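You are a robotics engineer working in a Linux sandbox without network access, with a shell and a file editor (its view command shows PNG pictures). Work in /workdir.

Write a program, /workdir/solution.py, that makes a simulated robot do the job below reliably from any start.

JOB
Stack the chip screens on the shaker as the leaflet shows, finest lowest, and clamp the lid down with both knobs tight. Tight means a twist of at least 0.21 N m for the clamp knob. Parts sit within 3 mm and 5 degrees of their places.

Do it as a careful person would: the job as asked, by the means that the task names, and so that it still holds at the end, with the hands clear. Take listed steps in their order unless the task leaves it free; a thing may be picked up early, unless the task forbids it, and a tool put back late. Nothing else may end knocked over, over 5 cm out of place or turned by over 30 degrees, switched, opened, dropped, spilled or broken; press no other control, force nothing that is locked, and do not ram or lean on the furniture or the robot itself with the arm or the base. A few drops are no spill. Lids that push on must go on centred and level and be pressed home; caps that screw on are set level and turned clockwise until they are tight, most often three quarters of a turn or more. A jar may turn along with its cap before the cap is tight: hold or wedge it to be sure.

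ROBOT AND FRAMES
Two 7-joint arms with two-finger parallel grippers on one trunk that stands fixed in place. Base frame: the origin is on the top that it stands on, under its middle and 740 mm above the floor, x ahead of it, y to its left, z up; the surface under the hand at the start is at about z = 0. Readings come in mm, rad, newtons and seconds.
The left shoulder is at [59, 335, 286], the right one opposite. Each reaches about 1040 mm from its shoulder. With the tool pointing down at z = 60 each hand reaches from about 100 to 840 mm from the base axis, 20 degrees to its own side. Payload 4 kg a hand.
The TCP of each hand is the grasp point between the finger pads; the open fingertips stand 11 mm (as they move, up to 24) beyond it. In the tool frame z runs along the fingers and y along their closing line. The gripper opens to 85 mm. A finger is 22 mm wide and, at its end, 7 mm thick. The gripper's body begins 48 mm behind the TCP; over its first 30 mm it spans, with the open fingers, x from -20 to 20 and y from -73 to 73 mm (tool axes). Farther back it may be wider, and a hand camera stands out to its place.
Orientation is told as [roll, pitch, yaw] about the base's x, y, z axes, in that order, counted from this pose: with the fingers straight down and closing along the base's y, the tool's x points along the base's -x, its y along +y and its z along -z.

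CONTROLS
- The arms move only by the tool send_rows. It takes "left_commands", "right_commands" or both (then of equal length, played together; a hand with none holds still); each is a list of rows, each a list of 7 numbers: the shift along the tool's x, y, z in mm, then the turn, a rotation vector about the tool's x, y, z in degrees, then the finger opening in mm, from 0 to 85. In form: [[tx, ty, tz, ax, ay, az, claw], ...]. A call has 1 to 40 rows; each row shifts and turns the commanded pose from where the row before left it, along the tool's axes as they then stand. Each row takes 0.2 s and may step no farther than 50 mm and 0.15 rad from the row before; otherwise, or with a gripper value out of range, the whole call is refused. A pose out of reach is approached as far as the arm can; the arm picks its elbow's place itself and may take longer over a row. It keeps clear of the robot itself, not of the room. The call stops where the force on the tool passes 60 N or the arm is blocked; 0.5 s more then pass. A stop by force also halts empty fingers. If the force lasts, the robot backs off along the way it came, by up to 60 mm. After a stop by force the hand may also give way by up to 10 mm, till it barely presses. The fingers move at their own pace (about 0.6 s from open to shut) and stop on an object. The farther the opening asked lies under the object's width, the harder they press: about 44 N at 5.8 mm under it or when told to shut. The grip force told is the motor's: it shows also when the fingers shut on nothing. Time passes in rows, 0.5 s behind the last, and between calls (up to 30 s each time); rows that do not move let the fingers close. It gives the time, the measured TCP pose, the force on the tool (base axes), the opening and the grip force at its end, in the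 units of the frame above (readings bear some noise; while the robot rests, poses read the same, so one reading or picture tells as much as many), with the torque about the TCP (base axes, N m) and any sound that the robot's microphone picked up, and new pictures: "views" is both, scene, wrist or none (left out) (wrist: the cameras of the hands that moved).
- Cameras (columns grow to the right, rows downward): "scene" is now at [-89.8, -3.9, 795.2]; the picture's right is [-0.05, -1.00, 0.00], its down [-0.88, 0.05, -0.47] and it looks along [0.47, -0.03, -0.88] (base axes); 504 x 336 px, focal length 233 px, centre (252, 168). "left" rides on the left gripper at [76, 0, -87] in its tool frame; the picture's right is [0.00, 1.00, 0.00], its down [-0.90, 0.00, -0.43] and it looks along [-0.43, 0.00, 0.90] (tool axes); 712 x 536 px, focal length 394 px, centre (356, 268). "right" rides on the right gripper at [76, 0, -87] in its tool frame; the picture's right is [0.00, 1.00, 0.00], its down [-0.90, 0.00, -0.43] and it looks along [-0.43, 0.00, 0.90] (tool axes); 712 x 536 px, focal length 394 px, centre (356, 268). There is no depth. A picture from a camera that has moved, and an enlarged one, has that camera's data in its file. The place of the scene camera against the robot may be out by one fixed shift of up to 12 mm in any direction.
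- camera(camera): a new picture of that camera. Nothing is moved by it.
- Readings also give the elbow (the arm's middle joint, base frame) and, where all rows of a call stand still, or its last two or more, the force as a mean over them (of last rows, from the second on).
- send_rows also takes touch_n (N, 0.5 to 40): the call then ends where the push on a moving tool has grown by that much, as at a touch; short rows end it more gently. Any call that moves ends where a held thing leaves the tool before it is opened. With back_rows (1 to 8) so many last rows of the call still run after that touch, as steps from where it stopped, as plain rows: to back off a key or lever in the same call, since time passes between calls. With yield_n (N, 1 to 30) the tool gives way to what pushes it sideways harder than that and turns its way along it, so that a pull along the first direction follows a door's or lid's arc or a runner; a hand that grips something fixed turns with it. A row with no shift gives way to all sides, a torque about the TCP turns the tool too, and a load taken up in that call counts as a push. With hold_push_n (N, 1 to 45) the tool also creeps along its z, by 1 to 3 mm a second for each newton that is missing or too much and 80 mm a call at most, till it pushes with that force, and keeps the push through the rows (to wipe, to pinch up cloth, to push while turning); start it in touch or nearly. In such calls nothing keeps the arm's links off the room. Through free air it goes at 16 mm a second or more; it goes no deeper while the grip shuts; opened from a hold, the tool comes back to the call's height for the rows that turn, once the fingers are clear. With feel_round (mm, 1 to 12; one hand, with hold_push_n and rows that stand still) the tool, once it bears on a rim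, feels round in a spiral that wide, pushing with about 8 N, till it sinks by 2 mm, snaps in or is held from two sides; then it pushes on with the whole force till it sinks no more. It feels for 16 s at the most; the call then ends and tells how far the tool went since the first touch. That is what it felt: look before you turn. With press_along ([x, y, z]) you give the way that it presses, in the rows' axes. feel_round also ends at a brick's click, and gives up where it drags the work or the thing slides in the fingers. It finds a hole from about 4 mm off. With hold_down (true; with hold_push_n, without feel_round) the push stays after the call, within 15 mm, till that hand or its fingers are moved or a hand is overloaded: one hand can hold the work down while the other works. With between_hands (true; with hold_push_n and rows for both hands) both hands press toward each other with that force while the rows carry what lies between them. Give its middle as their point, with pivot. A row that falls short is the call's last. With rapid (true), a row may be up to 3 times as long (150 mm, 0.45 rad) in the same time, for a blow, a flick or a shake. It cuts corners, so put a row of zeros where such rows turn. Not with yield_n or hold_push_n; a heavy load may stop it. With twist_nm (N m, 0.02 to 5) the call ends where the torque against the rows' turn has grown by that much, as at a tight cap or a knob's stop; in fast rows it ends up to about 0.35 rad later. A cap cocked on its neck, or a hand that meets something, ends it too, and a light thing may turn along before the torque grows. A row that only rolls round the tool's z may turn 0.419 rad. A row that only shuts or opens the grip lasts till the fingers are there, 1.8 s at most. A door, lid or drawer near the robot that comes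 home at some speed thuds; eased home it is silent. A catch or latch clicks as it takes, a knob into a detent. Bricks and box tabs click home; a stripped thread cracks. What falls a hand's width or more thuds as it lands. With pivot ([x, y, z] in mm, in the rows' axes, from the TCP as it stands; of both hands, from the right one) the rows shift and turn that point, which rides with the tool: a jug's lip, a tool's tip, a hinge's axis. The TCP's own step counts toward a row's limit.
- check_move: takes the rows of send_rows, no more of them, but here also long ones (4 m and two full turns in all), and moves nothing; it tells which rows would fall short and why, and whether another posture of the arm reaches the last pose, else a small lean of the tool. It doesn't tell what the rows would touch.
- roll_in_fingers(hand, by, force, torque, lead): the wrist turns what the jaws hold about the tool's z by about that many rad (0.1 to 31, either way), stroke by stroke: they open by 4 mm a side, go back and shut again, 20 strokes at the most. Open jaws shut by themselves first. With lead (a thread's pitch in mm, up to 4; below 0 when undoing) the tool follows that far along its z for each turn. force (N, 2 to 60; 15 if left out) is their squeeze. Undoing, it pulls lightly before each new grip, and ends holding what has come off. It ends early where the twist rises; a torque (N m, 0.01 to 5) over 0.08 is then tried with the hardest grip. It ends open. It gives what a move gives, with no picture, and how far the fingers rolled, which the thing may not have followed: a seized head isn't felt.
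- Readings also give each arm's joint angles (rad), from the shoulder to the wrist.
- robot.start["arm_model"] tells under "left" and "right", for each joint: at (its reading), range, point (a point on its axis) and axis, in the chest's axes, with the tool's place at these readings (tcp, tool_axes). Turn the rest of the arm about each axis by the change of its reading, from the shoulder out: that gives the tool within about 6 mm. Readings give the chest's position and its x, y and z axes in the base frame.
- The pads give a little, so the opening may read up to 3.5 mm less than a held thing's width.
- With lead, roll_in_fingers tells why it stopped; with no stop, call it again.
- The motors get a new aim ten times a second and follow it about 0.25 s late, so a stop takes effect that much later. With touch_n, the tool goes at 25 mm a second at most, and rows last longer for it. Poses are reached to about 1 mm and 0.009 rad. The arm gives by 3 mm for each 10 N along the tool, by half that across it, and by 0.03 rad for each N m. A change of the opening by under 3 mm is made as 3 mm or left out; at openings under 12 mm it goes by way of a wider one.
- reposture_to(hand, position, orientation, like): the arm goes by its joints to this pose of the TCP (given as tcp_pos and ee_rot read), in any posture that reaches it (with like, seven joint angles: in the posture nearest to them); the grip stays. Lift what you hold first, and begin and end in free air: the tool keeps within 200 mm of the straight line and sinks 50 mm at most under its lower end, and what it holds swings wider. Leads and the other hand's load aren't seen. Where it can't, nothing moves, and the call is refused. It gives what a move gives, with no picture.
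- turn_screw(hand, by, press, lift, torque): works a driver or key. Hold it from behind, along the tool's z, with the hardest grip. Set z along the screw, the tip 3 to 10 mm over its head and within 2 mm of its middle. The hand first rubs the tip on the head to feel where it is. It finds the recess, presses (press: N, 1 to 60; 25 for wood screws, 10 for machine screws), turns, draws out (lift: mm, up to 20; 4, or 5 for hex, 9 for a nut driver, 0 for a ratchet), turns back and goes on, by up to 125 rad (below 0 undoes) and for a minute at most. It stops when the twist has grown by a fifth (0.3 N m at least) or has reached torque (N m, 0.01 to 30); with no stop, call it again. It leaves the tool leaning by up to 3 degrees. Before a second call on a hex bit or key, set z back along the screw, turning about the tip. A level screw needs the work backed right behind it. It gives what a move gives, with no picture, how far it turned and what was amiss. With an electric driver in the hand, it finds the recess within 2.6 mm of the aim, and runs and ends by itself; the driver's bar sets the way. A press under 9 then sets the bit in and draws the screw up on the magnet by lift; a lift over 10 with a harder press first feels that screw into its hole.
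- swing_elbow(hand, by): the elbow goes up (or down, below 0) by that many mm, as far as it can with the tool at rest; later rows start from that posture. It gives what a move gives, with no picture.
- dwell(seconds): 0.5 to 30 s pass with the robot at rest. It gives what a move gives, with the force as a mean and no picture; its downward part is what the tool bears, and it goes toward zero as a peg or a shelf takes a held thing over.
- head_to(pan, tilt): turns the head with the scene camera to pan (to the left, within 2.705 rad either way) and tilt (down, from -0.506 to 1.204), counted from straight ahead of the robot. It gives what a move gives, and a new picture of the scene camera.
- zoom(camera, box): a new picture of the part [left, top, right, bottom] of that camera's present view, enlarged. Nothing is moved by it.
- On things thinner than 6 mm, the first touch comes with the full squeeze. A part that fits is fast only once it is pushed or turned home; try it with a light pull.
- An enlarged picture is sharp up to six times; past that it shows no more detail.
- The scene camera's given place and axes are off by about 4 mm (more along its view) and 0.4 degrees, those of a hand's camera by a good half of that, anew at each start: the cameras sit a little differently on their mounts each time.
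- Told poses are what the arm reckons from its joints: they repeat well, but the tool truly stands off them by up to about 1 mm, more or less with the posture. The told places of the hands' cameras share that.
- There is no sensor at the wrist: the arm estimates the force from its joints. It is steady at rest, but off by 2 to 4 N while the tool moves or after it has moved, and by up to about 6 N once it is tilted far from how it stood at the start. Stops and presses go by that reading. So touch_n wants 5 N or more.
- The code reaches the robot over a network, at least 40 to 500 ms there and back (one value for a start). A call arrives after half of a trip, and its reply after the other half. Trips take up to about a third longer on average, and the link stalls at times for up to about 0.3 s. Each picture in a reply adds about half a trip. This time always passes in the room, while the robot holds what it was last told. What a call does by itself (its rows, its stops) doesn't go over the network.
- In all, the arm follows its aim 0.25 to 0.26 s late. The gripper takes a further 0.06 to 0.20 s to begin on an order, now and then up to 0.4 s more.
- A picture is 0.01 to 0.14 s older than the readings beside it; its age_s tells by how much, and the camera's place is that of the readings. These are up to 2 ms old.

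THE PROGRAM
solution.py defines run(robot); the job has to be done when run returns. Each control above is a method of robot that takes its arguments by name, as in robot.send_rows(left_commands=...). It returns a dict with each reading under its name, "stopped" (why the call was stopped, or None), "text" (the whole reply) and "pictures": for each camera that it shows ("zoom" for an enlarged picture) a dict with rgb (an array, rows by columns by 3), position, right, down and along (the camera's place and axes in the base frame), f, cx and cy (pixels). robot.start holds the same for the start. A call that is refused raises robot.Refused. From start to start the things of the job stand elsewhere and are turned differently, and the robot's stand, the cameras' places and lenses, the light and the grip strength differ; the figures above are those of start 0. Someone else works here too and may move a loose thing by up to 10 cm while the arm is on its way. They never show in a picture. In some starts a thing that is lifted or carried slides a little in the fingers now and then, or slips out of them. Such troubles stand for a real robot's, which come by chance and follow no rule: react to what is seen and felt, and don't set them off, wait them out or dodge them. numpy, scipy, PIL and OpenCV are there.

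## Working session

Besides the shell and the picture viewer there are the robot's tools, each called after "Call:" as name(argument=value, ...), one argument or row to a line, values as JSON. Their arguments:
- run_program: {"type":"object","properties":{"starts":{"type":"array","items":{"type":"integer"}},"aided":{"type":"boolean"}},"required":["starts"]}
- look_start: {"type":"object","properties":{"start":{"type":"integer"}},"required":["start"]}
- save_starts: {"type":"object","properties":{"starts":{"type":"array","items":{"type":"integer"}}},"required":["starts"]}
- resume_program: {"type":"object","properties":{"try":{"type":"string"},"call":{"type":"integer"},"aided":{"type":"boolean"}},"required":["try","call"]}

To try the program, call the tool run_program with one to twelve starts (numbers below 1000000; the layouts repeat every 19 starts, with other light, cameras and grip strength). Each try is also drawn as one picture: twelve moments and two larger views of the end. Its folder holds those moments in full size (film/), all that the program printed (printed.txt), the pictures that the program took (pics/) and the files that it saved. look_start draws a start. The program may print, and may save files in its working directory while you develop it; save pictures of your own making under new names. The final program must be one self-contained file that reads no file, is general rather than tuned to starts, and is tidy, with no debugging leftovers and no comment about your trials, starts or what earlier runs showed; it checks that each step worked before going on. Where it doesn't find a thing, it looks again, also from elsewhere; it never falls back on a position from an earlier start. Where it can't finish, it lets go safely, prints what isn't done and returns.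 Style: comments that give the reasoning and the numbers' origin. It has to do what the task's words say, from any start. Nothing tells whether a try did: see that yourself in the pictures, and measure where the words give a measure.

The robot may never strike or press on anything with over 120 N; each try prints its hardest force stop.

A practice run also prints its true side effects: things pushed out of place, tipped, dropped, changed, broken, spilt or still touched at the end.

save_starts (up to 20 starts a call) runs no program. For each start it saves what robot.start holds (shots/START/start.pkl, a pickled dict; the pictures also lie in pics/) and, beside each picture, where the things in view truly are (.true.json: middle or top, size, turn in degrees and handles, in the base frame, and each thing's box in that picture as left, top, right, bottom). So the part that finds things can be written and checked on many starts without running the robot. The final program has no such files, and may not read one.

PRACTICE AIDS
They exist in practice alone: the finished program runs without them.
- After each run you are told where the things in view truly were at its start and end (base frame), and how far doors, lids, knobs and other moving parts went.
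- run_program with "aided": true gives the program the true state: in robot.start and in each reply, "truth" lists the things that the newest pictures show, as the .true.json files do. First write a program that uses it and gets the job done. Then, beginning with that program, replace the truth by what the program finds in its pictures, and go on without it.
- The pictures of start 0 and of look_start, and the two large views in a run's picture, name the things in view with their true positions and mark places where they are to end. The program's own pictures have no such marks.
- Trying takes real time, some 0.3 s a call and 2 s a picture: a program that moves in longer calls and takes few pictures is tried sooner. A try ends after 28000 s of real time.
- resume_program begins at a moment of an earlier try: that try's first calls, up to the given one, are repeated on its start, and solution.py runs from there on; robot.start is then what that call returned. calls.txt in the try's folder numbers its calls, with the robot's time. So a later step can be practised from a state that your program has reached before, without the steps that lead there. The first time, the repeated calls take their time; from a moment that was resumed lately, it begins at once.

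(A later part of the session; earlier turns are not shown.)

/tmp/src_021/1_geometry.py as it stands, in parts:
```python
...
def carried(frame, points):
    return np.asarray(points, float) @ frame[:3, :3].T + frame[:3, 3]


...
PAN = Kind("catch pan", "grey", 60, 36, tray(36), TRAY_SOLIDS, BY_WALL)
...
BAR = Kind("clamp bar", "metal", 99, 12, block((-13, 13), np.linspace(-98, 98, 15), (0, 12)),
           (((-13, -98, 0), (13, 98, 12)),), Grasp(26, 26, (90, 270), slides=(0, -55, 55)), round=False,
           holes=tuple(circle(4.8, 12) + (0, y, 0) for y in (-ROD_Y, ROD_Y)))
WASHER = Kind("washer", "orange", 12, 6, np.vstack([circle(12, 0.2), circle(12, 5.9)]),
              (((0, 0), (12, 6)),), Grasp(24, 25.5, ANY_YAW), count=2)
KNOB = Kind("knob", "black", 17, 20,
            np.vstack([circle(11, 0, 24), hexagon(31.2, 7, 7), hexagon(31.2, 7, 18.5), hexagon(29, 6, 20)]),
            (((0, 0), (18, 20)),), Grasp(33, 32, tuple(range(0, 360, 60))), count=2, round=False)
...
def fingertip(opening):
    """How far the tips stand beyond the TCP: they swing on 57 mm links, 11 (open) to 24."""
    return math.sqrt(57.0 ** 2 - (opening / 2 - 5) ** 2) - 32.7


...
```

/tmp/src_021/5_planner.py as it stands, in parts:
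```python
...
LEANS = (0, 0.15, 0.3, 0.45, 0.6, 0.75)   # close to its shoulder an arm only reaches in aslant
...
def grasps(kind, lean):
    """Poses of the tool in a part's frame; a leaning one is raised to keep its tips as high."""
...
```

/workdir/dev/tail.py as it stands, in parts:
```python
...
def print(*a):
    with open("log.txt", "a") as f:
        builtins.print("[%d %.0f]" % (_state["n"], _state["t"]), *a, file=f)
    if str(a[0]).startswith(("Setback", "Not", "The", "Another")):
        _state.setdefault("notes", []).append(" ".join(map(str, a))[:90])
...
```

Call:
run_program(
  starts=[100,101,102,103,104,105,106,107,108,109,110,111],
)

```text
start 100: the simulator could not run this start; take another

start 101: the program ran to its end; ended at 1980 s after 695 calls; force stops 0; side effects: none; picture: runs/021_start101/film.png
truly, at the start (base frame, mm): catch pan middle [430.0, 108.0, 18.0], turned 178.0 degrees; blue screen middle [189.0, -668.0, 18.0], turned 166.0 degrees; green screen middle [319.0, -75.0, 18.0], turned 161.0 degrees; yellow screen middle [414.0, -660.0, 18.0], turned 42.0 degrees; red screen middle [227.0, 158.0, 18.0], turned 54.0 degrees; screen lid middle [429.0, -477.0, 15.0], turned 1.0 degrees; clamp bar middle [260.0, -285.0, 6.0], turned -90.0 degrees; nylon washer middle [439.0, -88.0, 3.0], turned -82.0 degrees; nylon washer middle [204.0, -190.0, 3.0], turned -177.0 degrees; clamp knob middle [314.0, -419.0, 10.0], turned -143.0 degrees; clamp knob middle [173.0, -240.0, 10.0], turned -153.0 degrees
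truly, at the end (base frame, mm): catch pan middle [414.0, -284.0, 58.0], turned 176.0 degrees; blue screen middle [414.0, -284.0, 86.0], turned -90.0 degrees; green screen middle [415.0, -285.0, 114.0], turned -90.0 degrees; yellow screen middle [415.0, -285.0, 142.0], turned -90.0 degrees; red screen middle [415.0, -284.0, 170.0], turned -90.0 degrees; screen lid middle [415.0, -285.0, 195.0], turned 1.0 degrees; clamp bar middle [416.0, -285.0, 216.0], turned -90.0 degrees; nylon washer middle [415.0, -203.0, 225.0], turned -175.0 degrees; clamp knob middle [415.0, -367.0, 238.0], turned -134.0 degrees; clamp knob middle [415.0, -203.0, 238.0], turned 143.0 degrees
F 31.6 cpu 273; 0 notes:

start 102: the simulator could not run this start; take another

start 103: the program did not end by itself; ended at 127 s after 42 calls; force stops 0; side effects: none; picture: runs/021_start103/film.png
truly, at the start (base frame, mm): catch pan middle [458.0, -89.0, 18.0], turned 168.0 degrees; blue screen middle [212.0, -599.0, 18.0], turned 179.0 degrees; green screen middle [45.0, -157.0, 18.0], turned -131.0 degrees; yellow screen middle [399.0, -666.0, 18.0], turned -88.0 degrees; red screen middle [250.0, 148.0, 18.0], turned 158.0 degrees; screen lid middle [403.0, -520.0, 15.0], turned 91.0 degrees; clamp bar middle [192.0, -280.0, 6.0], turned -97.0 degrees; nylon washer middle [473.0, -249.0, 3.0], turned -176.0 degrees; nylon washer middle [235.0, -418.0, 3.0], turned 173.0 degrees; clamp knob middle [251.0, -277.0, 10.0], turned 97.0 degrees; clamp knob middle [206.0, -469.0, 10.0], turned 116.0 degrees; leaflet middle [584.0, -535.0, 133.0], turned -90.0 degrees
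truly, at the end (base frame, mm): catch pan middle [458.0, -89.0, 18.0], turned 168.0 degrees; blue screen middle [212.0, -599.0, 18.0], turned 179.0 degrees; green screen middle [45.0, -157.0, 18.0], turned -131.0 degrees; yellow screen middle [399.0, -666.0, 18.0], turned -88.0 degrees; red screen middle [250.0, 148.0, 18.0], turned 158.0 degrees; screen lid middle [403.0, -520.0, 15.0], turned 91.0 degrees; clamp bar middle [192.0, -280.0, 6.0], turned -97.0 degrees; nylon washer middle [473.0, -249.0, 3.0], turned -176.0 degrees; nylon washer middle [229.0, -412.0, 3.0], turned -176.0 degrees; clamp knob middle [251.0, -277.0, 10.0], turned 97.0 degrees; leaflet middle [584.0, -535.0, 133.0], turned -90.0 degrees

start 104: the simulator could not run this start; take another

start 105: the program ran to its end; ended at 1951 s after 774 calls; force stops 0; side effects: none; picture: runs/021_start105/film.png
truly, at the start (base frame, mm): catch pan middle [497.0, 253.0, 18.0], turned 36.0 degrees; blue screen middle [177.0, -435.0, 18.0], turned 6.0 degrees; green screen middle [323.0, 154.0, 18.0], turned -97.0 degrees; yellow screen middle [387.0, -489.0, 18.0], turned -106.0 degrees; red screen middle [173.0, 163.0, 18.0], turned 4.0 degrees; screen lid middle [345.0, -318.0, 15.0], turned -95.0 degrees; clamp bar middle [118.0, -88.0, 6.0], turned 97.0 degrees; nylon washer middle [568.0, 77.0, 3.0], turned 121.0 degrees; nylon washer middle [418.0, 66.0, 3.0], turned 4.0 degrees; clamp knob middle [267.0, -89.0, 10.0], turned -160.0 degrees; clamp knob middle [200.0, -247.0, 10.0], turned 30.0 degrees
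truly, at the end (base frame, mm): catch pan middle [415.0, -85.0, 58.0], turned 35.0 degrees; blue screen middle [415.0, -85.0, 86.0], turned -90.0 degrees; green screen middle [416.0, -85.0, 114.0], turned -90.0 degrees; yellow screen middle [415.0, -85.0, 142.0], turned -90.0 degrees; red screen middle [415.0, -85.0, 170.0], turned -90.0 degrees; screen lid middle [415.0, -85.0, 195.0], turned -64.0 degrees; clamp bar middle [416.0, -84.0, 216.0], turned 90.0 degrees; nylon washer middle [415.0, -168.0, 224.0], turned 4.0 degrees; clamp knob middle [415.0, -167.0, 237.0], turned 25.0 degrees; clamp knob middle [415.0, -3.0, 238.0], turned -31.0 degrees
F 40.1 cpu 265; 2 notes: Setback: the right hand was stopped: stopped in row 5 (right hand): the held thing left th | Setback: the blue screen is not where it was

start 106: the program ran to its end; ended at 1737 s after 620 calls; force stops 0; side effects: none; picture: runs/021_start106/film.png
truly, at the start (base frame, mm): catch pan middle [532.0, 253.0, 18.0], turned -129.0 degrees; blue screen middle [288.0, -531.0, 18.0], turned 103.0 degrees; green screen middle [341.0, 149.0, 18.0], turned -99.0 degrees; yellow screen middle [442.0, -413.0, 18.0], turned -89.0 degrees; red screen middle [176.0, 212.0, 18.0], turned 8.0 degrees; screen lid middle [390.0, -271.0, 15.0], turned 88.0 degrees; clamp bar middle [232.0, -323.0, 6.0], turned -95.0 degrees; nylon washer middle [489.0, 130.0, 3.0], turned 99.0 degrees; nylon washer middle [539.0, 17.0, 3.0], turned 63.0 degrees; clamp knob middle [189.0, 100.0, 10.0], turned 87.0 degrees; clamp knob middle [417.0, -574.0, 10.0], turned 86.0 degrees; leaflet middle [634.0, -285.0, 133.0], turned -90.0 degrees
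truly, at the end (base frame, mm): catch pan middle [415.0, -85.0, 58.0], turned -128.0 degrees; blue screen middle [416.0, -85.0, 86.0], turned -90.0 degrees; green screen middle [416.0, -85.0, 114.0], turned -90.0 degrees; yellow screen middle [416.0, -85.0, 142.0], turned -90.0 degrees; red screen middle [416.0, -85.0, 170.0], turned -90.0 degrees; screen lid middle [415.0, -86.0, 195.0], turned 88.0 degrees; clamp bar middle [415.0, -85.0, 216.0], turned -90.0 degrees; nylon washer middle [416.0, -167.0, 225.0], turned 120.0 degrees; clamp knob middle [415.0, -167.0, 238.0], turned 13.0 degrees; clamp knob middle [415.0, -3.0, 238.0], turned 23.0 degrees
F 24.4 cpu 281; 0 notes:

start 107: the simulator could not run this start; take another

start 108: the program ran to its end; ended at 2396 s after 850 calls; force stops 0; side effects: none; picture: runs/021_start108/film.png
truly, at the start (base frame, mm): catch pan middle [244.0, 239.0, 18.0], turned -172.0 degrees; blue screen middle [132.0, -582.0, 18.0], turned -63.0 degrees; green screen middle [320.0, 10.0, 18.0], turned -90.0 degrees; yellow screen middle [350.0, -583.0, 18.0], turned -53.0 degrees; red screen middle [156.0, 43.0, 18.0], turned 174.0 degrees; screen lid middle [419.0, -403.0, 15.0], turned 116.0 degrees; clamp bar middle [205.0, -311.0, 6.0], turned 118.0 degrees; nylon washer middle [223.0, -81.0, 3.0], turned 73.0 degrees; nylon washer middle [430.0, -3.0, 3.0], turned 50.0 degrees; clamp knob middle [262.0, -147.0, 10.0], turned 84.0 degrees; clamp knob middle [162.0, -106.0, 10.0], turned 92.0 degrees; leaflet middle [630.0, -407.0, 133.0], turned -90.0 degrees
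truly, at the end (base frame, mm): catch pan middle [416.0, -185.0, 58.0], turned -81.0 degrees; blue screen middle [415.0, -185.0, 86.0], turned -90.0 degrees; green screen middle [414.0, -186.0, 114.0], turned -90.0 degrees; yellow screen middle [415.0, -185.0, 142.0], turned -91.0 degrees; red screen middle [415.0, -185.0, 170.0], turned -89.0 degrees; screen lid middle [416.0, -185.0, 195.0], turned 117.0 degrees; clamp bar middle [415.0, -185.0, 216.0], turned 90.0 degrees; nylon washer middle [415.0, -267.0, 225.0], turned 50.0 degrees; clamp knob middle [415.0, -267.0, 238.0], turned -129.0 degrees; clamp knob middle [415.0, -103.0, 238.0], turned 39.0 degrees
F 16.9 cpu 312; 2 notes: Setback: the yellow screen does not go down | Setback: the knob has moved too far in the fingers

start 109: the program ran to its end; ended at 2112 s after 794 calls; force stops 0; side effects: none; picture: runs/021_start109/film.png
truly, at the start (base frame, mm): catch pan middle [369.0, 482.0, 18.0], turned -105.0 degrees; blue screen middle [242.0, -408.0, 18.0], turned 141.0 degrees; green screen middle [363.0, 282.0, 18.0], turned -108.0 degrees; yellow screen middle [419.0, -294.0, 18.0], turned 3.0 degrees; red screen middle [198.0, 378.0, 18.0], turned -177.0 degrees; screen lid middle [358.0, -119.0, 15.0], turned -84.0 degrees; clamp bar middle [181.0, 84.0, 6.0], turned 23.0 degrees; nylon washer middle [580.0, 369.0, 3.0], turned -44.0 degrees; nylon washer middle [248.0, 264.0, 3.0], turned -59.0 degrees; clamp knob middle [210.0, -44.0, 10.0], turned 9.0 degrees; clamp knob middle [223.0, -137.0, 10.0], turned -41.0 degrees; leaflet middle [634.0, -135.0, 133.0], turned -90.0 degrees
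truly, at the end (base frame, mm): catch pan middle [416.0, 65.0, 58.0], turned -101.0 degrees; blue screen middle [415.0, 64.0, 86.0], turned -90.0 degrees; green screen middle [415.0, 65.0, 114.0], turned -90.0 degrees; yellow screen middle [415.0, 65.0, 142.0], turned -90.0 degrees; red screen middle [415.0, 65.0, 170.0], turned -90.0 degrees; screen lid middle [415.0, 65.0, 195.0], turned -81.0 degrees; clamp bar middle [415.0, 66.0, 216.0], turned 90.0 degrees; nylon washer middle [416.0, 147.0, 225.0], turned -16.0 degrees; clamp knob middle [415.0, -17.0, 238.0], turned -93.0 degrees; clamp knob middle [415.0, 147.0, 238.0], turned -76.0 degrees
F 30.6 cpu 281; 1 notes: Setback: the catch pan does not go down

start 110: the program ran to its end; ended at 2045 s after 708 calls; force stops 0; side effects: none; picture: runs/021_start110/film.png
truly, at the start (base frame, mm): catch pan middle [509.0, 206.0, 18.0], turned 85.0 degrees; blue screen middle [143.0, -451.0, 18.0], turned -4.0 degrees; green screen middle [313.0, 159.0, 18.0], turned -102.0 degrees; yellow screen middle [389.0, -551.0, 18.0], turned 17.0 degrees; red screen middle [266.0, 334.0, 18.0], turned -33.0 degrees; screen lid middle [394.0, -304.0, 15.0], turned 86.0 degrees; clamp bar middle [164.0, -42.0, 6.0], turned 42.0 degrees; nylon washer middle [283.0, 56.0, 3.0], turned 15.0 degrees; clamp knob middle [263.0, -306.0, 10.0], turned -66.0 degrees; clamp knob middle [196.0, -321.0, 10.0], turned -163.0 degrees
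truly, at the end (base frame, mm): catch pan middle [366.0, -85.0, 58.0], turned 81.0 degrees; blue screen middle [366.0, -85.0, 86.0], turned -90.0 degrees; green screen middle [365.0, -85.0, 114.0], turned -90.0 degrees; yellow screen middle [366.0, -85.0, 142.0], turned -90.0 degrees; red screen middle [367.0, -84.0, 170.0], turned -89.0 degrees; screen lid middle [367.0, -83.0, 195.0], turned 84.0 degrees; clamp bar middle [366.0, -84.0, 216.0], turned 90.0 degrees; nylon washer middle [366.0, -168.0, 224.0], turned -31.0 degrees; clamp knob middle [365.0, -167.0, 237.0], turned 99.0 degrees; clamp knob middle [365.0, -3.0, 238.0], turned -180.0 degrees
F 21.1 cpu 296; 1 notes: Setback: the right hand was stopped: stopped in row 5 (right hand): the held thing left th

start 111: the program ran to its end; ended at 2064 s after 821 calls; force stops 0; side effects: none; picture: runs/021_start111/film.png
truly, at the start (base frame, mm): catch pan middle [573.0, 74.0, 18.0], turned 176.0 degrees; green screen middle [284.0, -94.0, 18.0], turned 11.0 degrees; yellow screen middle [396.0, -693.0, 18.0], turned 157.0 degrees; red screen middle [165.0, 137.0, 18.0], turned 21.0 degrees; screen lid middle [379.0, -479.0, 15.0], turned -90.0 degrees; clamp bar middle [201.0, -281.0, 6.0], turned 113.0 degrees; nylon washer middle [425.0, -123.0, 3.0], turned -175.0 degrees; nylon washer middle [91.0, -164.0, 3.0], turned -116.0 degrees; clamp knob middle [285.0, -488.0, 10.0], turned 1.0 degrees; leaflet middle [601.0, -408.0, 133.0], turned -94.0 degrees
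truly, at the end (base frame, mm): catch pan middle [415.0, -285.0, 58.0], turned 175.0 degrees; blue screen middle [415.0, -285.0, 86.0], turned -90.0 degrees; green screen middle [415.0, -286.0, 114.0], turned -90.0 degrees; yellow screen middle [415.0, -286.0, 142.0], turned -90.0 degrees; red screen middle [414.0, -285.0, 170.0], turned -90.0 degrees; screen lid middle [415.0, -285.0, 195.0], turned -90.0 degrees; clamp bar middle [416.0, -286.0, 216.0], turned 90.0 degrees; nylon washer middle [415.0, -202.0, 225.0], turned -113.0 degrees; clamp knob middle [415.0, -367.0, 238.0], turned -90.0 degrees; clamp knob middle [415.0, -203.0, 238.0], turned 176.0 degrees
F 24.9 cpu 338; 1 notes: Setback: the blue screen is not where it was
```

```bash
cd /workdir; free -m; cat /sys/fs/cgroup/memory.max /sys/fs/cgroup/memory.peak /sys/fs/cgroup/memory.events 2>/dev/null; ls -d runs/021*; ls runs/021_start103; cat runs/021_start103/printed.txt; cut -c1-200 runs/021_start103/log.txt; tail -3 runs/021_start103/calls.txt | cut -c1-300; cat /tmp/many_a.txt; df -h /workdir /tmp | cat
```

```text
               total        used        free      shared  buff/cache   available
Mem:            3984         362        3589          13         257        3621
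Swap:              0           0           0
runs/021_start100
runs/021_start101
runs/021_start102
runs/021_start103
runs/021_start104
runs/021_start105
runs/021_start106
runs/021_start107
runs/021_start108
runs/021_start109
runs/021_start110
runs/021_start111
calls.txt
film
film.png
log.txt
pics
printed.txt
solution.py
[10 35] calibrated [0.77 2.25 2.36] [3.8 0.8 0.4] 1.0065 [ 366.22 -334.1 ] -0.0024 0.29 4
[13 42] found [('shaker', 366.0, -334.0), ('leaflet', 493.0, -534.0), ('catch pan', 459.0, -93.0), ('blue screen', 216.0, -593.0), ('green screen', 51.0, -159.0), ('yellow screen', 401.0, -660.0), ('r
[13 42]    relay washer right 0.3 [ 236. -417.] [ 150. -700.]
[26 65]    stop: send_rows stopped in row 2 (right hand): the held thing left the tool; the commanded pose is now the measured one
[26 65] Setback: the right hand was stopped: stopped in row 2 (right hand): the held thing left the tool; the commanded pose is now the measured one
[34 84]    located washer [ 230.2 -410.8    0.5] tilt 7.3 yaw 0 3
[40 120]    located washer [ 229.8 -411.2    0. ] tilt 0.0 yaw 0 3
[40 120] fit catch pan [459.4 -92.6] 0  tool yaw -105 -105
40 119.9 s camera
41 126.4 s send_rows
42 126.8 s camera
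19 OK t1217 cpu44 picks26 rep3 pics110 gap2 0  
20 OK t1292 cpu68 picks28 rep5 pics121 gap2 0  
21 OK t1239 cpu53 picks26 rep5 pics112 gap2 0  
34 OK t1192 cpu85 picks26 rep5 pics108 gap2 0  
35 OK t1232 cpu81 picks26 rep4 pics111 gap2 0  
36 OK t1198 cpu91 picks26 rep3 pics114 gap2 0  
37 OK t1258 cpu78 picks27 rep2 pics115 gap2 0  
38 OK t1286 cpu41 picks28 rep2 pics119 gap2 0  
39 OK t1277 cpu63 picks27 rep4 pics120 gap2 0  
40 OK t1301 cpu62 picks27 rep4 pics119 gap2 0  
41 OK t1298 cpu53 picks28 rep4 pics120 gap2 0  
42 OK t1188 cpu60 picks25 rep4 pics105 gap2 0  
Filesystem      Size  Used Avail Use% Mounted on
/dev/vda        252G  2.9G   79G   4% /
/dev/vda        252G  2.9G   79G   4% /
```

```bash
cd /workdir && dmesg 2>/dev/null | grep -i "killed process" | tail -8 | cut -c1-220; for s in 100 102 104 107; do echo "== $s"; ls runs/021_start$s; tail -2 runs/021_start$s/log.txt | cut -c1-200; done; ps aux --sort=-rss | head -5 | cut -c1-150
```

```text
== 100
log.txt
pics
printed.txt
solution.py
[46 160]    set down catch pan [0 0] 0.5 [-0.2  0.3] [-2.2 -0.3  1.2]
[49 200]    inspect catch pan [0.1 0.3 1. ] [ 0.1 -0.1 -0. ] s0.97 v0.90 e0.09
== 102
log.txt
pics
printed.txt
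solution.py
[11 34] calibrated [ 0.65  2.09 -3.24] [ 0.4  0.4 -1.7] 0.9991 [ 414.72 -183.83] 0.003 0.24 5
[11 34] found [('shaker', 415.0, -184.0), ('leaflet', 541.0, -384.0), ('catch pan', 415.0, 277.0), ('blue screen', 121.0, -457.0), ('green screen', 428.0, 52.0), ('yellow screen', 373.0, -575.0), ('re
== 104
log.txt
pics
printed.txt
solution.py
[69 348]    set down catch pan [0 0] 0.5 [ 0.2 -0.1] [1.7 1.4 0.6]
[72 352]    inspect catch pan [0.1 0.1 0.9] [ 0.1 -0.  -0. ] s0.97 v0.90 e0.09
== 107
log.txt
pics
printed.txt
solution.py
[13 39] calibrated [-2.11  1.27 -3.74] [ 1.2 -1.4  5.4] 1.0057 [415.17 -85.2 ] -0.0029 0.2 6
USER       PID %CPU %MEM    VSZ   RSS TTY      STAT START   TIME COMMAND
root         1  0.5  0.3  66236 14004 ?        S<Ll 06:08   2:16 /process_api --firecracker-init --addr 0.0.0.0:2024 --max-ws-buffer-size 32768 --bloc
agent     9367  0.0  0.1   7112  4208 ?        R    12:55   0:00 ps aux --sort=-rss
agent      445  0.0  0.0   6164  3632 ?        Ss   06:08   0:00 bash /dev/fd/3
```

```bash
cd /workdir && grep -v "grip\|rolled\|inspect" runs/021_start108/log.txt | cut -c1-190
```

```text
[11 45] calibrated [ 0.66  1.05 -3.1 ] [ 2.  -0.5 -3.1] 1.0014 [ 415.89 -185.43] -0.0031 0.2 5
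[19 77] found [('shaker', 416.0, -185.0), ('leaflet', 538.0, -409.0), ('catch pan', 248.0, 241.0), ('blue screen', 132.0, -578.0), ('green screen', 321.0, 10.0), ('yellow screen', 351.0, -57
[19 77] fit catch pan [248.3 241.2] 0  tool yaw -150 -60
[45 301]    set down catch pan [0 0] -0.1 [0.2 0.4] [-0.7  0.5  0.3]
[51 323] fit blue screen [ 131.9 -582.5] 27 [1. 0. 0. 0.] tool yaw 117 90
[76 485]    set down blue screen [0 0] 0.6 [-0.5 -0.2] [-1.2 -1.5  1. ]
[83 512] fit green screen [324.4   9. ] 0 [ 0. -4. -1. -1.] tool yaw -60 -60
[108 564]    set down green screen [0 0] 0.0 [-0.5 -0.6] [-1.7 -0.1 -0.8]
[115 582] fit yellow screen [ 350.6 -583.6] 37 [ 1. -1. -1. -1.] tool yaw 142 105
[140 639]    set down yellow screen [0 0] 3.7 [-0.2 -0.2] [-1.6  0.8 -0.3]
[147 650]    set down yellow screen [0 0] 3.6 [-0.1 -0.3] [-1.2  1.3  1.5]
[154 670]    set down yellow screen [0.8 0. ] 3.4 [ 0.4 -0.2] [-1.6  1.   2.1]
[161 698]    set down yellow screen [0.  0.8] 3.2 [0.1 0.2] [-1.2 -0.3  0.7]
[168 721]    set down yellow screen [-0.8  0. ] 3.0 [ 0.3 -0.5] [-0.8 -0.3  1. ]
[175 739]    set down yellow screen [-0.  -0.8] 2.9 [0.2 0.1] [-1.6 -1.   2. ]
[182 750]    set down yellow screen [1.1 1.1] 2.7 [ 0.2 -0.3] [-1.9  0.7  0.7]
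[189 760]    set down yellow screen [-1.1  1.1] 2.7 [0.4 0.6] [-1.2  0.6  1.2]
[196 771]    set down yellow screen [-1.1 -1.1] 2.5 [ 0.5 -0. ] [-2.2 -0.8  0.6]
[203 782]    set down yellow screen [ 1.1 -1.1] 6.1 [0.4 0.1] [0.  0.1 0.2]
[204 783] Setback: the yellow screen does not go down
[216 818]    located yellow screen [611.7 -80.7   0. ] tilt 0.0 yaw -30 3
[226 880]    located yellow screen [611.6 -80.8   0. ] tilt 0.0 yaw -30 3
[230 902] fit yellow screen [611.7 -81.3] 61 [ 1.  0. -1. -1.] tool yaw -44 -105
[255 966]    set down yellow screen [0 0] 1.7 [ 0.4 -0.3] [-1.8  0.1  0.7]
[260 976] fit red screen [156.1  43.2] -97 [ 1. -1.  0. -1.] tool yaw 143 -120
[285 1024]    set down red screen [0 0] -0.1 [-0.1 -0.6] [ 0.4 -0.3 -0.1]
[288 1028] fit lid [ 420.1 -400.1] 0  tool yaw 105 105
[313 1082]    set down lid [0 0] 0.3 [ 0.3 -0.2] [-1.3 -0.5 -0.6]
[316 1086]    relay clamp bar right 0.45 [ 206. -311.] [ 370. -540.]
[341 1135]    set down clamp bar [0 0] -0.5 [-0.1  0. ] [-1.1 -1.5 -0.1]
[344 1139] fit clamp bar [ 369.5 -540.2] -32  tool yaw -122 -90
[366 1186]    set down clamp bar [0 0] -0.3 [0.4 0.5] [-1.3  0.2  0.9]
[369 1190] fit washer [430.4  -3.3] 0  tool yaw -90 -90
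[396 1248]    set down washer [0 0] 0.4 [0.2 0.6] [-0.9  0.5  2.2]
[399 1252] fit washer [224.1 -80.9] 0  tool yaw -120 -90
[424 1298]    set down washer [0 0] -0.3 [-0.   0.3] [ 0.  -0.3  1.6]
[427 1302] fit knob [ 262.5 -147.4] 24  tool yaw -96 -90
[447 1334] Setback: the knob has moved too far in the fingers
[459 1374]    located knob [ 451.3 -357.8    0. ] tilt 8.3 yaw 36 3
[465 1391]    located knob [ 450.8 -359.6    0. ] tilt 0.0 yaw -22 3
[465 1391] fit knob [ 450.8 -359.6] -22  tool yaw 158 120
[490 1436]    set down knob [0 0] 7.3 [0.1 0.6] [-0.2 -0.4  0.3]
[507 1610]    relay knob left 0.0 [ 164. -106.] [190.  20.]
[533 1658]    set down knob [0 0] -0.3 [-0.2  1. ] [-1.2  0.8  1.3]
[536 1662] fit knob [190.3  22. ] -23  tool yaw -83 -90
[562 1713]    set down knob [0 0] 7.6 [-0.5  0.2] [0.1 1.1 0.7]
[609 1940]    stroke -267 15  mean -0.03 [-0.13 -0.05 -0.15 -0.04 -0.19  0.02] 228.5 -1.066
[639 1997]    stroke -103 15  mean 0.02 [ 0.18  0.   -0.02 -0.17  0.04  0.07] 228.5 -1.442
[669 2052]    stroke -267 15  mean -0.02 [ 0.1   0.11  0.04 -0.08 -0.12 -0.12] 228.0 -1.546
[699 2111]    stroke -103 15  mean 0.09 [ 0.21  0.14 -0.07  0.19  0.05  0.23] 228.0 -0.871
[729 2168]    stroke -267 15  mean 0.11 [ 0.04  0.34  0.2   0.15 -0.11  0.23] 227.4 -1.018
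[759 2224]    stroke -103 15 stayed mean 0.16 [0.24 0.14 0.12 0.04 0.18 0.31] 227.4 -1.066
[789 2280]    stroke -267 15 stayed mean 0.12 [ 0.02  0.02  0.13 -0.14  0.44 -0.03] 226.9 -0.66
[819 2334]    stroke -103 15 stayed mean 0.11 [-0.27  0.24  0.24  0.04  0.11  0.15] 226.9 -1.021
[849 2390]    stroke -267 15 stayed mean 0.15 [0.01 0.24 0.03 0.1  0.18 0.31] 226.4 -0.616
[849 2390] Done: the screens are stacked, and the lid is clamped down with both knobs tight.
```

```bash
cd /workdir && awk '/fit yellow/{p=1} /fit red/{p=0} p' runs/021_start108/log.txt | cut -c1-170 | head -48; awk '/fit knob/{p=1} /located knob/{p=0} p' runs/021_start108/log.txt | cut -c1-170 | head -8
```

```text
[115 582] fit yellow screen [ 350.6 -583.6] 37 [ 1. -1. -1. -1.] tool yaw 142 105
[128 611]    grip yellow screen r 4.0 [ 0.3 -0.1  0.2] [ 0.1 -0.1 -0.2] s1.00 v0.43 e0.04
[128 611]    grip yellow screen r 4.0 [ 0.3 -0.1  0.2] [ 0.1 -0.2  0.2] s1.00 v0.43 e0.04
[135 628]    grip yellow screen r 3.2 [ 0.7 -1.9  1.9] [1.5 0.8 0. ] s1.00 v0.46 e0.13
[135 628]    grip yellow screen r 3.2 [ 0.4 -0.6  3.6] [0.4 0.4 1.2] s1.00 v0.46 e0.07
[140 639]    set down yellow screen [0 0] 3.7 [-0.2 -0.2] [-1.6  0.8 -0.3]
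[142 640]    grip yellow screen r 3.2 [ 0.1  0.2 -0.1] [-0.2  0.3  0.1] s1.00 v0.46 e0.13
[142 640]    grip yellow screen r 3.2 [-0.3  1.5  1.7] [-1.4 -0.4  0.6] s1.00 v0.46 e0.08
[147 650]    set down yellow screen [0 0] 3.6 [-0.1 -0.3] [-1.2  1.3  1.5]
[149 651]    grip yellow screen r 3.2 [ 0.3 -0.3  0. ] [-0.1 -0.  -0. ] s1.00 v0.45 e0.13
[149 651]    grip yellow screen r 3.2 [-0.1  0.8  1.6] [-1.1 -0.6  1.4] s1.00 v0.46 e0.07
[154 670]    set down yellow screen [0.8 0. ] 3.4 [ 0.4 -0.2] [-1.6  1.   2.1]
[156 678]    grip yellow screen r 3.2 [0.1 0.6 0.2] [0.1 0.3 0.1] s1.00 v0.46 e0.13
[156 678]    grip yellow screen r 3.2 [-0.3  1.9  1.9] [-1.2 -0.2  0.8] s1.00 v0.46 e0.06
[161 698]    set down yellow screen [0.  0.8] 3.2 [0.1 0.2] [-1.2 -0.3  0.7]
[163 704]    grip yellow screen r 3.2 [ 0.2 -0.2 -0. ] [-0.1  0.4  0.1] s1.00 v0.46 e0.13
[163 704]    grip yellow screen r 3.2 [-0.2  1.   1.6] [-1.2 -0.2 -0.1] s1.00 v0.46 e0.08
[168 721]    set down yellow screen [-0.8  0. ] 3.0 [ 0.3 -0.5] [-0.8 -0.3  1. ]
[170 722]    grip yellow screen r 3.2 [-0.1  0.4 -0.2] [-0.3  0.2  0.1] s1.00 v0.46 e0.11
[170 722]    grip yellow screen r 3.2 [-0.4  1.5  1.3] [-1.4 -0.3 -1.3] s1.00 v0.46 e0.07
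[175 739]    set down yellow screen [-0.  -0.8] 2.9 [0.2 0.1] [-1.6 -1.   2. ]
[177 740]    grip yellow screen r 3.2 [ 0.3 -0.1  0.1] [0.  0.3 0.2] s1.00 v0.45 e0.10
[177 740]    grip yellow screen r 3.2 [-0.1  0.9  1.6] [-1.1 -0.2 -1.1] s1.00 v0.46 e0.05
[182 750]    set down yellow screen [1.1 1.1] 2.7 [ 0.2 -0.3] [-1.9  0.7  0.7]
[184 751]    grip yellow screen r 3.2 [-0.  -0.1 -0.3] [-0.3 -0.   0. ] s1.00 v0.45 e0.08
[184 751]    grip yellow screen r 3.2 [-0.3  0.6  0.7] [-1.  -0.5 -0.9] s1.00 v0.45 e0.06
[189 760]    set down yellow screen [-1.1  1.1] 2.7 [0.4 0.6] [-1.2  0.6  1.2]
[191 762]    grip yellow screen r 3.2 [0.2 0.1 0.3] [0.2 0.2 0.1] s1.00 v0.45 e0.11
[191 762]    grip yellow screen r 3.2 [-0.1  1.   1.7] [-0.8 -0.3 -1.1] s1.00 v0.46 e0.07
[196 771]    set down yellow screen [-1.1 -1.1] 2.5 [ 0.5 -0. ] [-2.2 -0.8  0.6]
[198 773]    grip yellow screen r 3.2 [ 0.1 -2.   1.6] [1.4 0.3 0.3] s0.98 v0.48 e0.21
[198 773]    grip yellow screen r 3.2 [-0.7  0.5  5. ] [-0.8 -1.1  0.1] s1.00 v0.49 e0.06
[203 782]    set down yellow screen [ 1.1 -1.1] 6.1 [0.4 0.1] [0.  0.1 0.2]
[204 783] Setback: the yellow screen does not go down
[216 818]    located yellow screen [611.7 -80.7   0. ] tilt 0.0 yaw -30 3
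[226 880]    located yellow screen [611.6 -80.8   0. ] tilt 0.0 yaw -30 3
[230 902] fit yellow screen [611.7 -81.3] 61 [ 1.  0. -1. -1.] tool yaw -44 -105
[243 942]    grip yellow screen r 4.0 [-1.2  1.   0.6] [-0.5 -0.3 -0.6] s1.00 v0.41 e0.04
[243 942]    grip yellow screen r 4.0 [-1.3  0.9  0.9] [-0.4 -0.5 -0.6] s1.00 v0.42 e0.03
[250 956]    grip yellow screen r 3.2 [0.6 1.3 1.1] [-0.8  0.5  0.3] s1.00 v0.42 e0.10
[250 956]    grip yellow screen r 3.2 [0.5 0.7 2. ] [ 0.   0.3 -4.3] s1.00 v0.43 e0.10
[255 966]    set down yellow screen [0 0] 1.7 [ 0.4 -0.3] [-1.8  0.1  0.7]
[258 970]    inspect yellow screen [-0.4  0.2  0.7] [ 0.1 -0.  -0.8] s1.00 v0.90 e0.11
[427 1302] fit knob [ 262.5 -147.4] 24  tool yaw -96 -90
[440 1322]    grip knob r 32.8 [-0.8 -0.1  0.2] [ 0.1  0.2 -0.3] s1.00 v0.61 e0.10
[440 1322]    grip knob r 32.8 [-1.5 -0.1  1.1] [ 0.   0.3 -0.3] s1.00 v0.62 e0.05
[447 1334]    grip knob r 32.8 [-0.3  0.2  0.1] [ 0.2  0.1 -3.6] s0.98 v0.62 e0.12
[447 1334]    grip knob r 32.8 [-0.8  0.1  0.7] [ 0.3  0.3 -6. ] s0.98 v0.62 e0.05
[447 1334] Setback: the knob has moved too far in the fingers
[465 1391] fit knob [ 450.8 -359.6] -22  tool yaw 158 120
[478 1414]    grip knob r 33.1 [-0.6  0.9  0.2] [-0.   0.1  0.4] s1.00 v0.61 e0.13
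```

```bash
cd /workdir && awk '/fit catch/{p=1} /fit blue/{p=0} p' runs/021_start109/log.txt | cut -c1-170 | head -22; for s in 101 105 106 109 110 111; do echo "== $s"; grep -h "Setback\|located\|relay\|SOUND\|stroke" runs/021_start$s/log.txt | cut -c1-150; done
```

```text
[44 285] fit catch pan [529.6 235.8] 0  tool yaw -90 -90
[57 317]    grip catch pan r 3.1 [ 1.2 -0.9  2. ] [ 1.7  0.7 -0.6] s0.84 v0.38 e0.15
[57 317]    grip catch pan r 3.1 [0.9 0.6 3.9] [-0.   0.2  0. ] s0.86 v0.38 e0.11
[64 418]    grip catch pan r 3.1 [ 0.1 -0.4  0.2] [ 0.1 -0.1 -0.3] s0.87 v0.38 e0.14
[64 418]    grip catch pan r 3.1 [ 0.6 -2.3 -7.8] [-1.1 -0.4  1.8] s0.92 v0.33 e0.26
[69 427]    set down catch pan [0 0] 7.3 [-0.1  0.4] [-3.1 -2.6  3.4]
[71 428]    grip catch pan r 3.1 [ 0.1 -0.4  0.1] [ 0.1  0.  -0.2] s0.89 v0.38 e0.15
[71 428]    grip catch pan r 3.1 [ 0.5 -2.2 -8.2] [-1.6 -0.2 -1.4] s0.89 v0.33 e0.26
[76 437]    set down catch pan [0 0] 6.2 [0.4 0.1] [-1.2 -2.2  2.9]
[78 439]    grip catch pan r 3.1 [-0.   0.8  0.1] [ 0.1 -0.2 -0.2] s0.87 v0.39 e0.11
[78 439]    grip catch pan r 3.1 [ 0.4 -1.2 -9.4] [-2.4 -0.6  0.4] s0.88 v0.33 e0.25
[82 446]    set down catch pan [0.8 0. ] 5.6 [-1.1  0.9] [ 1.4 -0.2  1.4]
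[84 447]    grip catch pan r 3.1 [-0.2 -0.1  0.2] [ 0.1 -0.2 -0. ] s0.87 v0.38 e0.12
[84 447]    grip catch pan r 3.1 [  0.4  -2.6 -10.3] [-1.6 -0.4  0.4] s0.90 v0.33 e0.27
[89 456]    set down catch pan [0.  0.8] 4.6 [-1.1  0.6] [-0.7 -3.1  1.4]
[91 458]    grip catch pan r 3.1 [-0.4  0.1  0.1] [ 0.1 -0.1  0.2] s0.88 v0.38 e0.15
[91 458]    grip catch pan r 3.1 [  0.4  -3.  -10.9] [-1.6 -0.2 -1.5] s0.83 v0.33 e0.24
[96 469]    set down catch pan [-0.8  0. ] 4.3 [-0.5  0.3] [ 0.7 -0.6  0.9]
[98 470]    grip catch pan r 3.1 [ 0.2 -0.6  0.2] [ 0.1 -0.  -0.1] s0.87 v0.39 e0.14
[98 470]    grip catch pan r 3.1 [  0.6  -1.6 -10.6] [-2.3 -0.2 -0.7] s0.95 v0.32 e0.42
[103 479]    set down catch pan [-0.  -0.8] 5.5 [-0.1  0.4] [-1.6 -0.4  1.4]
[105 480]    grip catch pan r 3.1 [ 0.1  0.2 -0.8] [-0.8 -0.3 -0.2] s0.89 v0.38 e0.13
== 101
[197 848]    relay clamp bar left 0.0 [ 258. -285.] [270. -40.]
[255 952]    relay washer left 0.0 [ 203. -191.] [330. -80.]
[379 1316]    relay knob left 0.0 [ 170. -241.] [330. -80.]
[475 1607]    stroke -367 15  mean 0.18 [ 0.24 -0.02  0.17  0.11  0.13  0.2 ] 228.5 -1.527
[505 1659]    stroke -203 15  mean 0.16 [0.15 0.17 0.18 0.1  0.08 0.18] 228.5 -1.056
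[535 1709]    stroke -367 15  mean 0.17 [0.08 0.06 0.28 0.11 0.1  0.08] 228.0 -0.988
[563 1757]    stroke -203 15  mean 0.13 [-0.11  0.17  0.16  0.14  0.15  0.08] 228.0 -1.518
[593 1807]    stroke -367 15  mean 0.19 [0.16 0.26 0.29 0.12 0.18 0.32] 227.4 -1.447
[616 1850]    stroke -203 15  mean 0.24 [ 0.27  0.43 -0.04  0.38  0.27  0.28] 227.4 -0.878
[639 1889]    stroke -367 8  mean 0.30 [0.33 0.29 0.29 0.02 0.47 0.51] 227.2 0.319
[660 1922]    stroke -203 6 stayed mean 0.34 [0.39 0.14 0.41 0.16 0.45 0.47] 227.2 0.18
[677 1948]    stroke -367 2  mean 0.48 [0.61 0.36] 227.1 0.981
[694 1974]    stroke -203 2 stayed mean 0.58 [0.4  0.76] 227.2 0.92
== 105
[51 281]    relay blue screen right 0.3 [ 177. -435.] [ 270. -640.]
[63 461] Setback: the right hand was stopped: stopped in row 5 (right hand): the held thing left the tool; the commanded pose is now the measured one
[71 480]    located blue screen [ 173.9 -434.7    0. ] tilt 0.0 yaw 8 3
[77 496]    located blue screen [ 173.9 -434.8    0. ] tilt 0.0 yaw 8 3
[79 501]    relay blue screen right 0.3 [ 173. -435.] [ 270. -640.]
[84 525] Setback: the blue screen is not where it was
[232 841]    relay clamp bar left 0.0 [117. -88.] [190.  60.]
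[306 974]    relay washer right 0.15 [418.  65.] [470. 100.]
[436 1303]    relay knob left 0.0 [ 199. -246.] [270. -20.]
[538 1582]    stroke -167 15  mean 0.06 [0.04 0.06 0.14 0.05 0.03 0.08] 228.5 -1.567
[568 1629]    stroke -3 15  mean 0.07 [0.   0.04 0.1  0.07 0.11 0.15] 228.5 -0.756
[598 1673]    stroke -167 15  mean 0.07 [0.12 0.15 0.07 0.16 0.01 0.01] 228.0 -1.031
[625 1718]    stroke -3 15  mean 0.07 [-0.01  0.01  0.1   0.02  0.2  -0.02] 228.0 -1.138
[654 1762]    stroke -167 15  mean 0.10 [0.01 0.16 0.15 0.18 0.24 0.06] 227.4 -1.442
[683 1809]    stroke -3 15  mean 0.07 [ 0.18  0.1   0.1   0.06 -0.05  0.11] 227.4 -0.635
[707 1845]    stroke -167 9  mean 0.33 [0.32 0.32 0.23 0.37 0.35 0.49] 227.1 0.063
[735 1888]    stroke -3 13 stayed mean 0.22 [0.31 0.32 0.26 0.2  0.4  0.43] 227.0 -0.728
[753 1915]    stroke -167 3 stayed mean 0.27 [0.04 0.51 0.25] 227.0 0.862
[773 1944]    stroke -3 5  mean 0.29 [ 0.33 -0.03  0.33  0.3   0.5 ] 226.8 0.473
== 106
[207 763]    relay clamp bar left 0.15 [ 230. -324.] [ 390. -340.]
[442 1454]    stroke -167 15  mean 0.19 [0.24 0.18 0.22 0.28 0.08 0.2 ] 228.5 -1.641
[472 1504]    stroke -3 15  mean 0.19 [0.26 0.17 0.21 0.12 0.09 0.22] 228.5 -1.189
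[502 1550]    stroke -167 15  mean 0.22 [0.34 0.18 0.24 0.2  0.2  0.28] 228.0 -1.11
[532 1601]    stroke -3 15  mean 0.19 [0.1  0.26 0.27 0.25 0.27 0.12] 228.0 -0.621
[554 1634]    stroke -167 7 stayed mean 0.29 [0.15 0.26 0.29 0.22 0.47 0.53] 227.7 -0.262
[583 1679]    stroke -3 14 stayed mean 0.27 [0.26 0.21 0.31 0.21 0.4  0.47] 227.5 -0.932
[600 1705]    stroke -167 2 stayed mean 0.52 [0.31 0.72] 227.6 0.688
[619 1732]    stroke -3 4  mean 0.39 [0.37 0.27 0.36 0.57] 227.3 0.609
== 109
[17 76]    relay catch pan left 0.0 [370. 480.] [530. 240.]
[132 521] Setback: the catch pan does not go down
[144 559]    located catch pan [150.7 201.    0. ] tilt 0.0 yaw 0 3
[150 586]    located catch pan [150.9 200.9   0. ] tilt 0.0 yaw 0 3
[192 731]    relay blue screen right 0.0 [ 243. -408.] [ 410. -480.]
[451 1220]    relay washer left 0.0 [581. 370.] [390. 240.]
[622 1808]    stroke -17 15  mean 0.15 [0.22 0.15 0.1  0.23 0.21 0.14] 228.5 -1.67
[652 1862]    stroke 147 15  mean 0.14 [0.09 0.08 0.21 0.15 0.1  0.13] 228.5 -1.187
[682 1914]    stroke -17 15  mean 0.15 [0.13 0.13 0.1  0.13 0.31 0.23] 228.0 -1.161
[712 1966]    stroke 147 15  mean 0.20 [0.21 0.26 0.22 0.16 0.21 0.32] 228.0 -1.651
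[740 2014]    stroke -17 13 stayed mean 0.32 [0.32 0.29 0.41 0.31 0.24 0.5 ] 227.5 -1.286
[757 2045]    stroke 147 2  mean 0.41 [0.35 0.46] 227.9 0.97
[775 2074]    stroke -17 3  mean 0.45 [0.37 0.35 0.64] 227.4 0.442
[793 2105]    stroke 147 3  mean 0.42 [0.26 0.46 0.53] 227.8 0.534
== 110
[56 333]    relay blue screen right 0.3 [ 143. -451.] [ 250. -660.]
[212 818] Setback: the right hand was stopped: stopped in row 5 (right hand): the held thing left the tool; the commanded pose is now the measured one
[220 838]    located lid [ 392.3 -306.4    0. ] tilt 0.0 yaw 0 3
[226 861]    located lid [ 391.8 -306.3    0. ] tilt 0.0 yaw 0 3
[339 1077]    relay knob left 0.0 [ 263. -306.] [ 410. -260.]
[416 1385]    relay knob left 0.15 [ 195. -320.] [ 410. -260.]
[512 1715]    stroke -167 15 stayed mean 0.11 [0.29 0.18 0.15 0.26 0.17 0.14] 228.5 -0.967
[542 1765]    stroke -3 15  mean -0.12 [-0.02 -0.09 -0.13 -0.13 -0.1  -0.16] 228.5 -1.204
[572 1816]    stroke -167 15  mean 0.11 [ 0.08  0.02  0.16  0.33 -0.16  0.23] 228.0 -0.967
[602 1867]    stroke -3 15  mean 0.01 [-0.02 -0.08  0.02  0.06  0.06  0.16] 228.0 -0.599
[628 1911]    stroke -167 15 stayed mean 0.09 [-0.13  0.53  0.16  0.09  0.24  0.13] 227.4 -1.068
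[656 1958]    stroke -3 13 stayed mean 0.15 [0.23 0.06 0.21 0.3  0.34 0.42] 227.5 -0.641
[677 1992]    stroke -167 6 stayed mean 0.18 [-0.09  0.08  0.24  0.1   0.56  0.21] 227.2 0.346
[707 2040]    stroke -3 15 stayed mean 0.17 [ 0.14  0.43  0.09 -0.05  0.36  0.16] 227.0 -0.74
== 111
[44 126]    relay blue screen right 0.3 [ 122. -463.] [ 190. -680.]
[50 169] Setback: the blue screen is not where it was
[55 179]    relay blue screen right 0.15 [ 194. -450.] [ 210. -680.]
[234 822]    relay clamp bar left 0.15 [ 201. -283.] [290. -40.]
[289 922]    relay washer right 0.0 [ 422. -129.] [390. -80.]
[366 1055]    relay washer left 0.0 [  93. -169.] [170.  20.]
[490 1384]    relay knob right 0.15 [ 117. -574.] [ 130. -700.]
[590 1686]    stroke -367 15  mean 0.08 [0.06 0.09 0.04 0.11 0.06 0.1 ] 228.5 -1.342
[620 1736]    stroke -203 15  mean 0.07 [ 0.02  0.11  0.11  0.08  0.01 -0.04] 228.5 -1.077
[650 1784]    stroke -367 15  mean 0.09 [0.09 0.13 0.16 0.1  0.16 0.06] 228.0 -0.792
[680 1832]    stroke -203 15  mean 0.14 [0.14 0.03 0.11 0.19 0.08 0.14] 228.0 -1.532
[710 1880]    stroke -367 15  mean 0.11 [0.06 0.07 0.04 0.13 0.26 0.13] 227.4 -1.248
[738 1927]    stroke -203 15  mean 0.13 [0.12 0.15 0.22 0.11 0.14 0.32] 227.4 -0.969
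[765 1972]    stroke -367 12  mean 0.26 [0.2  0.14 0.34 0.15 0.35 0.66] 227.0 -0.176
[783 2000]    stroke -203 3  mean 0.27 [-0.05  0.37  0.48] 227.3 0.607
[802 2028]    stroke -367 4  mean 0.34 [0.1  0.24 0.31 0.73] 226.9 0.48
[820 2056]    stroke -203 3 stayed mean 0.29 [0.06 0.44 0.38] 227.2 1.407
```

```bash
cd /workdir && sed -n 14,30p runs/021_start103/calls.txt | cut -c1-100; ls runs/021_start103/pics | grep png | head -30 | tr '\n' ' '; cat dev/mont.py; python3 - <<'EOF'
import sys;sys.path.insert(0,'/workdir/dev')
from lib import *
for kind in (WASHER,KNOB,PAN,BAR):
  for lean in LEANS:
    g=grasps(kind,lean)[0];tip=fingertip(kind.grasp.width)
    c=carried(g,[(-11,0,tip),(11,0,tip),(-11,0,tip-37),(11,0,tip-37)])
    u=g[:3,0].copy();u[2]=0;u/=np.linalg.norm(u)
    print(kind.name,lean,np.column_stack([c@u,c[:,2]]).round(1).tolist())
EOF
```

```text
14 47.8 s send_rows
15 53.1 s send_rows
16 53.4 s camera
17 54.0 s check_move
18 55.4 s send_rows
19 55.7 s camera
20 57.3 s send_rows
21 58.5 s send_rows
22 59.6 s send_rows
23 60.7 s send_rows
24 62.7 s send_rows
25 64.2 s send_rows
26 65.4 s send_rows
27 67.1 s send_rows
28 69.3 s send_rows
29 71.6 s send_rows
30 71.8 s camera
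000_left.png 000_right.png 000_scene.png 006_right.png 008_right.png 011_right.png 013_right.png 017_left.png 022_right.png 025_right.png 039_right.png 042_right.png 044_right.png 047_right.png 050_right.png 052_right.png 055_right.png import sys
from PIL import Image
def mont(out,files,cols=2,rot=0,w=None):
    ims=[Image.open(f).convert('RGB').rotate(rot,expand=True) for f in files]
    if w: ims=[i.resize((w,int(i.height*w/i.width)),Image.LANCZOS) for i in ims]
    W=max(i.width for i in ims);H=max(i.height for i in ims)
    M=Image.new('RGB',(W*cols,H*((len(ims)+cols-1)//cols)))
    for k,i in enumerate(ims): M.paste(i,((k%cols)*W,(k//cols)*H))
    M.save(out);print(M.size)
if __name__=='__main__':
    mont(sys.argv[1],sys.argv[5:],int(sys.argv[2]),int(sys.argv[3]),int(sys.argv[4]) or None)
washer 0 [[-11.0, 1.6], [11.0, 1.6], [-11.0, 38.6], [11.0, 38.6]]
washer 0.15 [[-15.9, 4.9], [5.9, 1.6], [-10.3, 41.5], [11.4, 38.2]]
washer 0.3 [[-16.4, 8.1], [4.6, 1.6], [-5.5, 43.5], [15.6, 37.0]]
washer 0.45 [[-16.6, 11.2], [3.3, 1.6], [-0.5, 44.5], [19.4, 34.9]]
washer 0.6 [[-16.3, 14.1], [1.8, 1.6], [4.6, 44.6], [22.7, 32.2]]
washer 0.75 [[-15.7, 16.6], [0.4, 1.6], [9.5, 43.7], [25.6, 28.7]]
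knob 0 [[-11.0, 8.9], [11.0, 8.9], [-11.0, 45.9], [11.0, 45.9]]
knob 0.15 [[-15.9, 12.2], [5.9, 8.9], [-10.3, 48.7], [11.4, 45.5]]
knob 0.3 [[-16.4, 15.4], [4.6, 8.9], [-5.5, 50.7], [15.6, 44.2]]
knob 0.45 [[-16.6, 18.4], [3.3, 8.9], [-0.5, 51.8], [19.4, 42.2]]
knob 0.6 [[-16.3, 21.3], [1.8, 8.9], [4.6, 51.8], [22.7, 39.4]]
knob 0.75 [[-15.7, 23.9], [0.4, 8.9], [9.5, 50.9], [25.6, 35.9]]
catch pan 0 [[-11.0, 15.8], [11.0, 15.8], [-11.0, 52.8], [11.0, 52.8]]
catch pan 0.15 [[-15.9, 19.1], [5.9, 15.8], [-10.3, 55.7], [11.4, 52.4]]
catch pan 0.3 [[-16.4, 22.3], [4.6, 15.8], [-5.5, 57.6], [15.6, 51.1]]
catch pan 0.45 [[-16.6, 25.3], [3.3, 15.8], [-0.5, 58.7], [19.4, 49.1]]
catch pan 0.6 [[-16.3, 28.2], [1.8, 15.8], [4.6, 58.7], [22.7, 46.3]]
catch pan 0.75 [[-15.7, 30.8], [0.4, 15.8], [9.5, 57.8], [25.6, 42.9]]
clamp bar 0 [[-11.0, 2.3], [11.0, 2.3], [-11.0, 39.3], [11.0, 39.3]]
clamp bar 0.15 [[-15.9, 5.6], [5.9, 2.3], [-10.3, 42.1], [11.4, 38.8]]
clamp bar 0.3 [[-16.4, 8.8], [4.6, 2.3], [-5.5, 44.1], [15.6, 37.6]]
clamp bar 0.45 [[-16.6, 11.8], [3.3, 2.3], [-0.5, 45.1], [19.4, 35.6]]
clamp bar 0.6 [[-16.3, 14.7], [1.8, 2.3], [4.6, 45.2], [22.7, 32.8]]
clamp bar 0.75 [[-15.7, 17.3], [0.4, 2.3], [9.5, 44.3], [25.6, 29.3]]
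```

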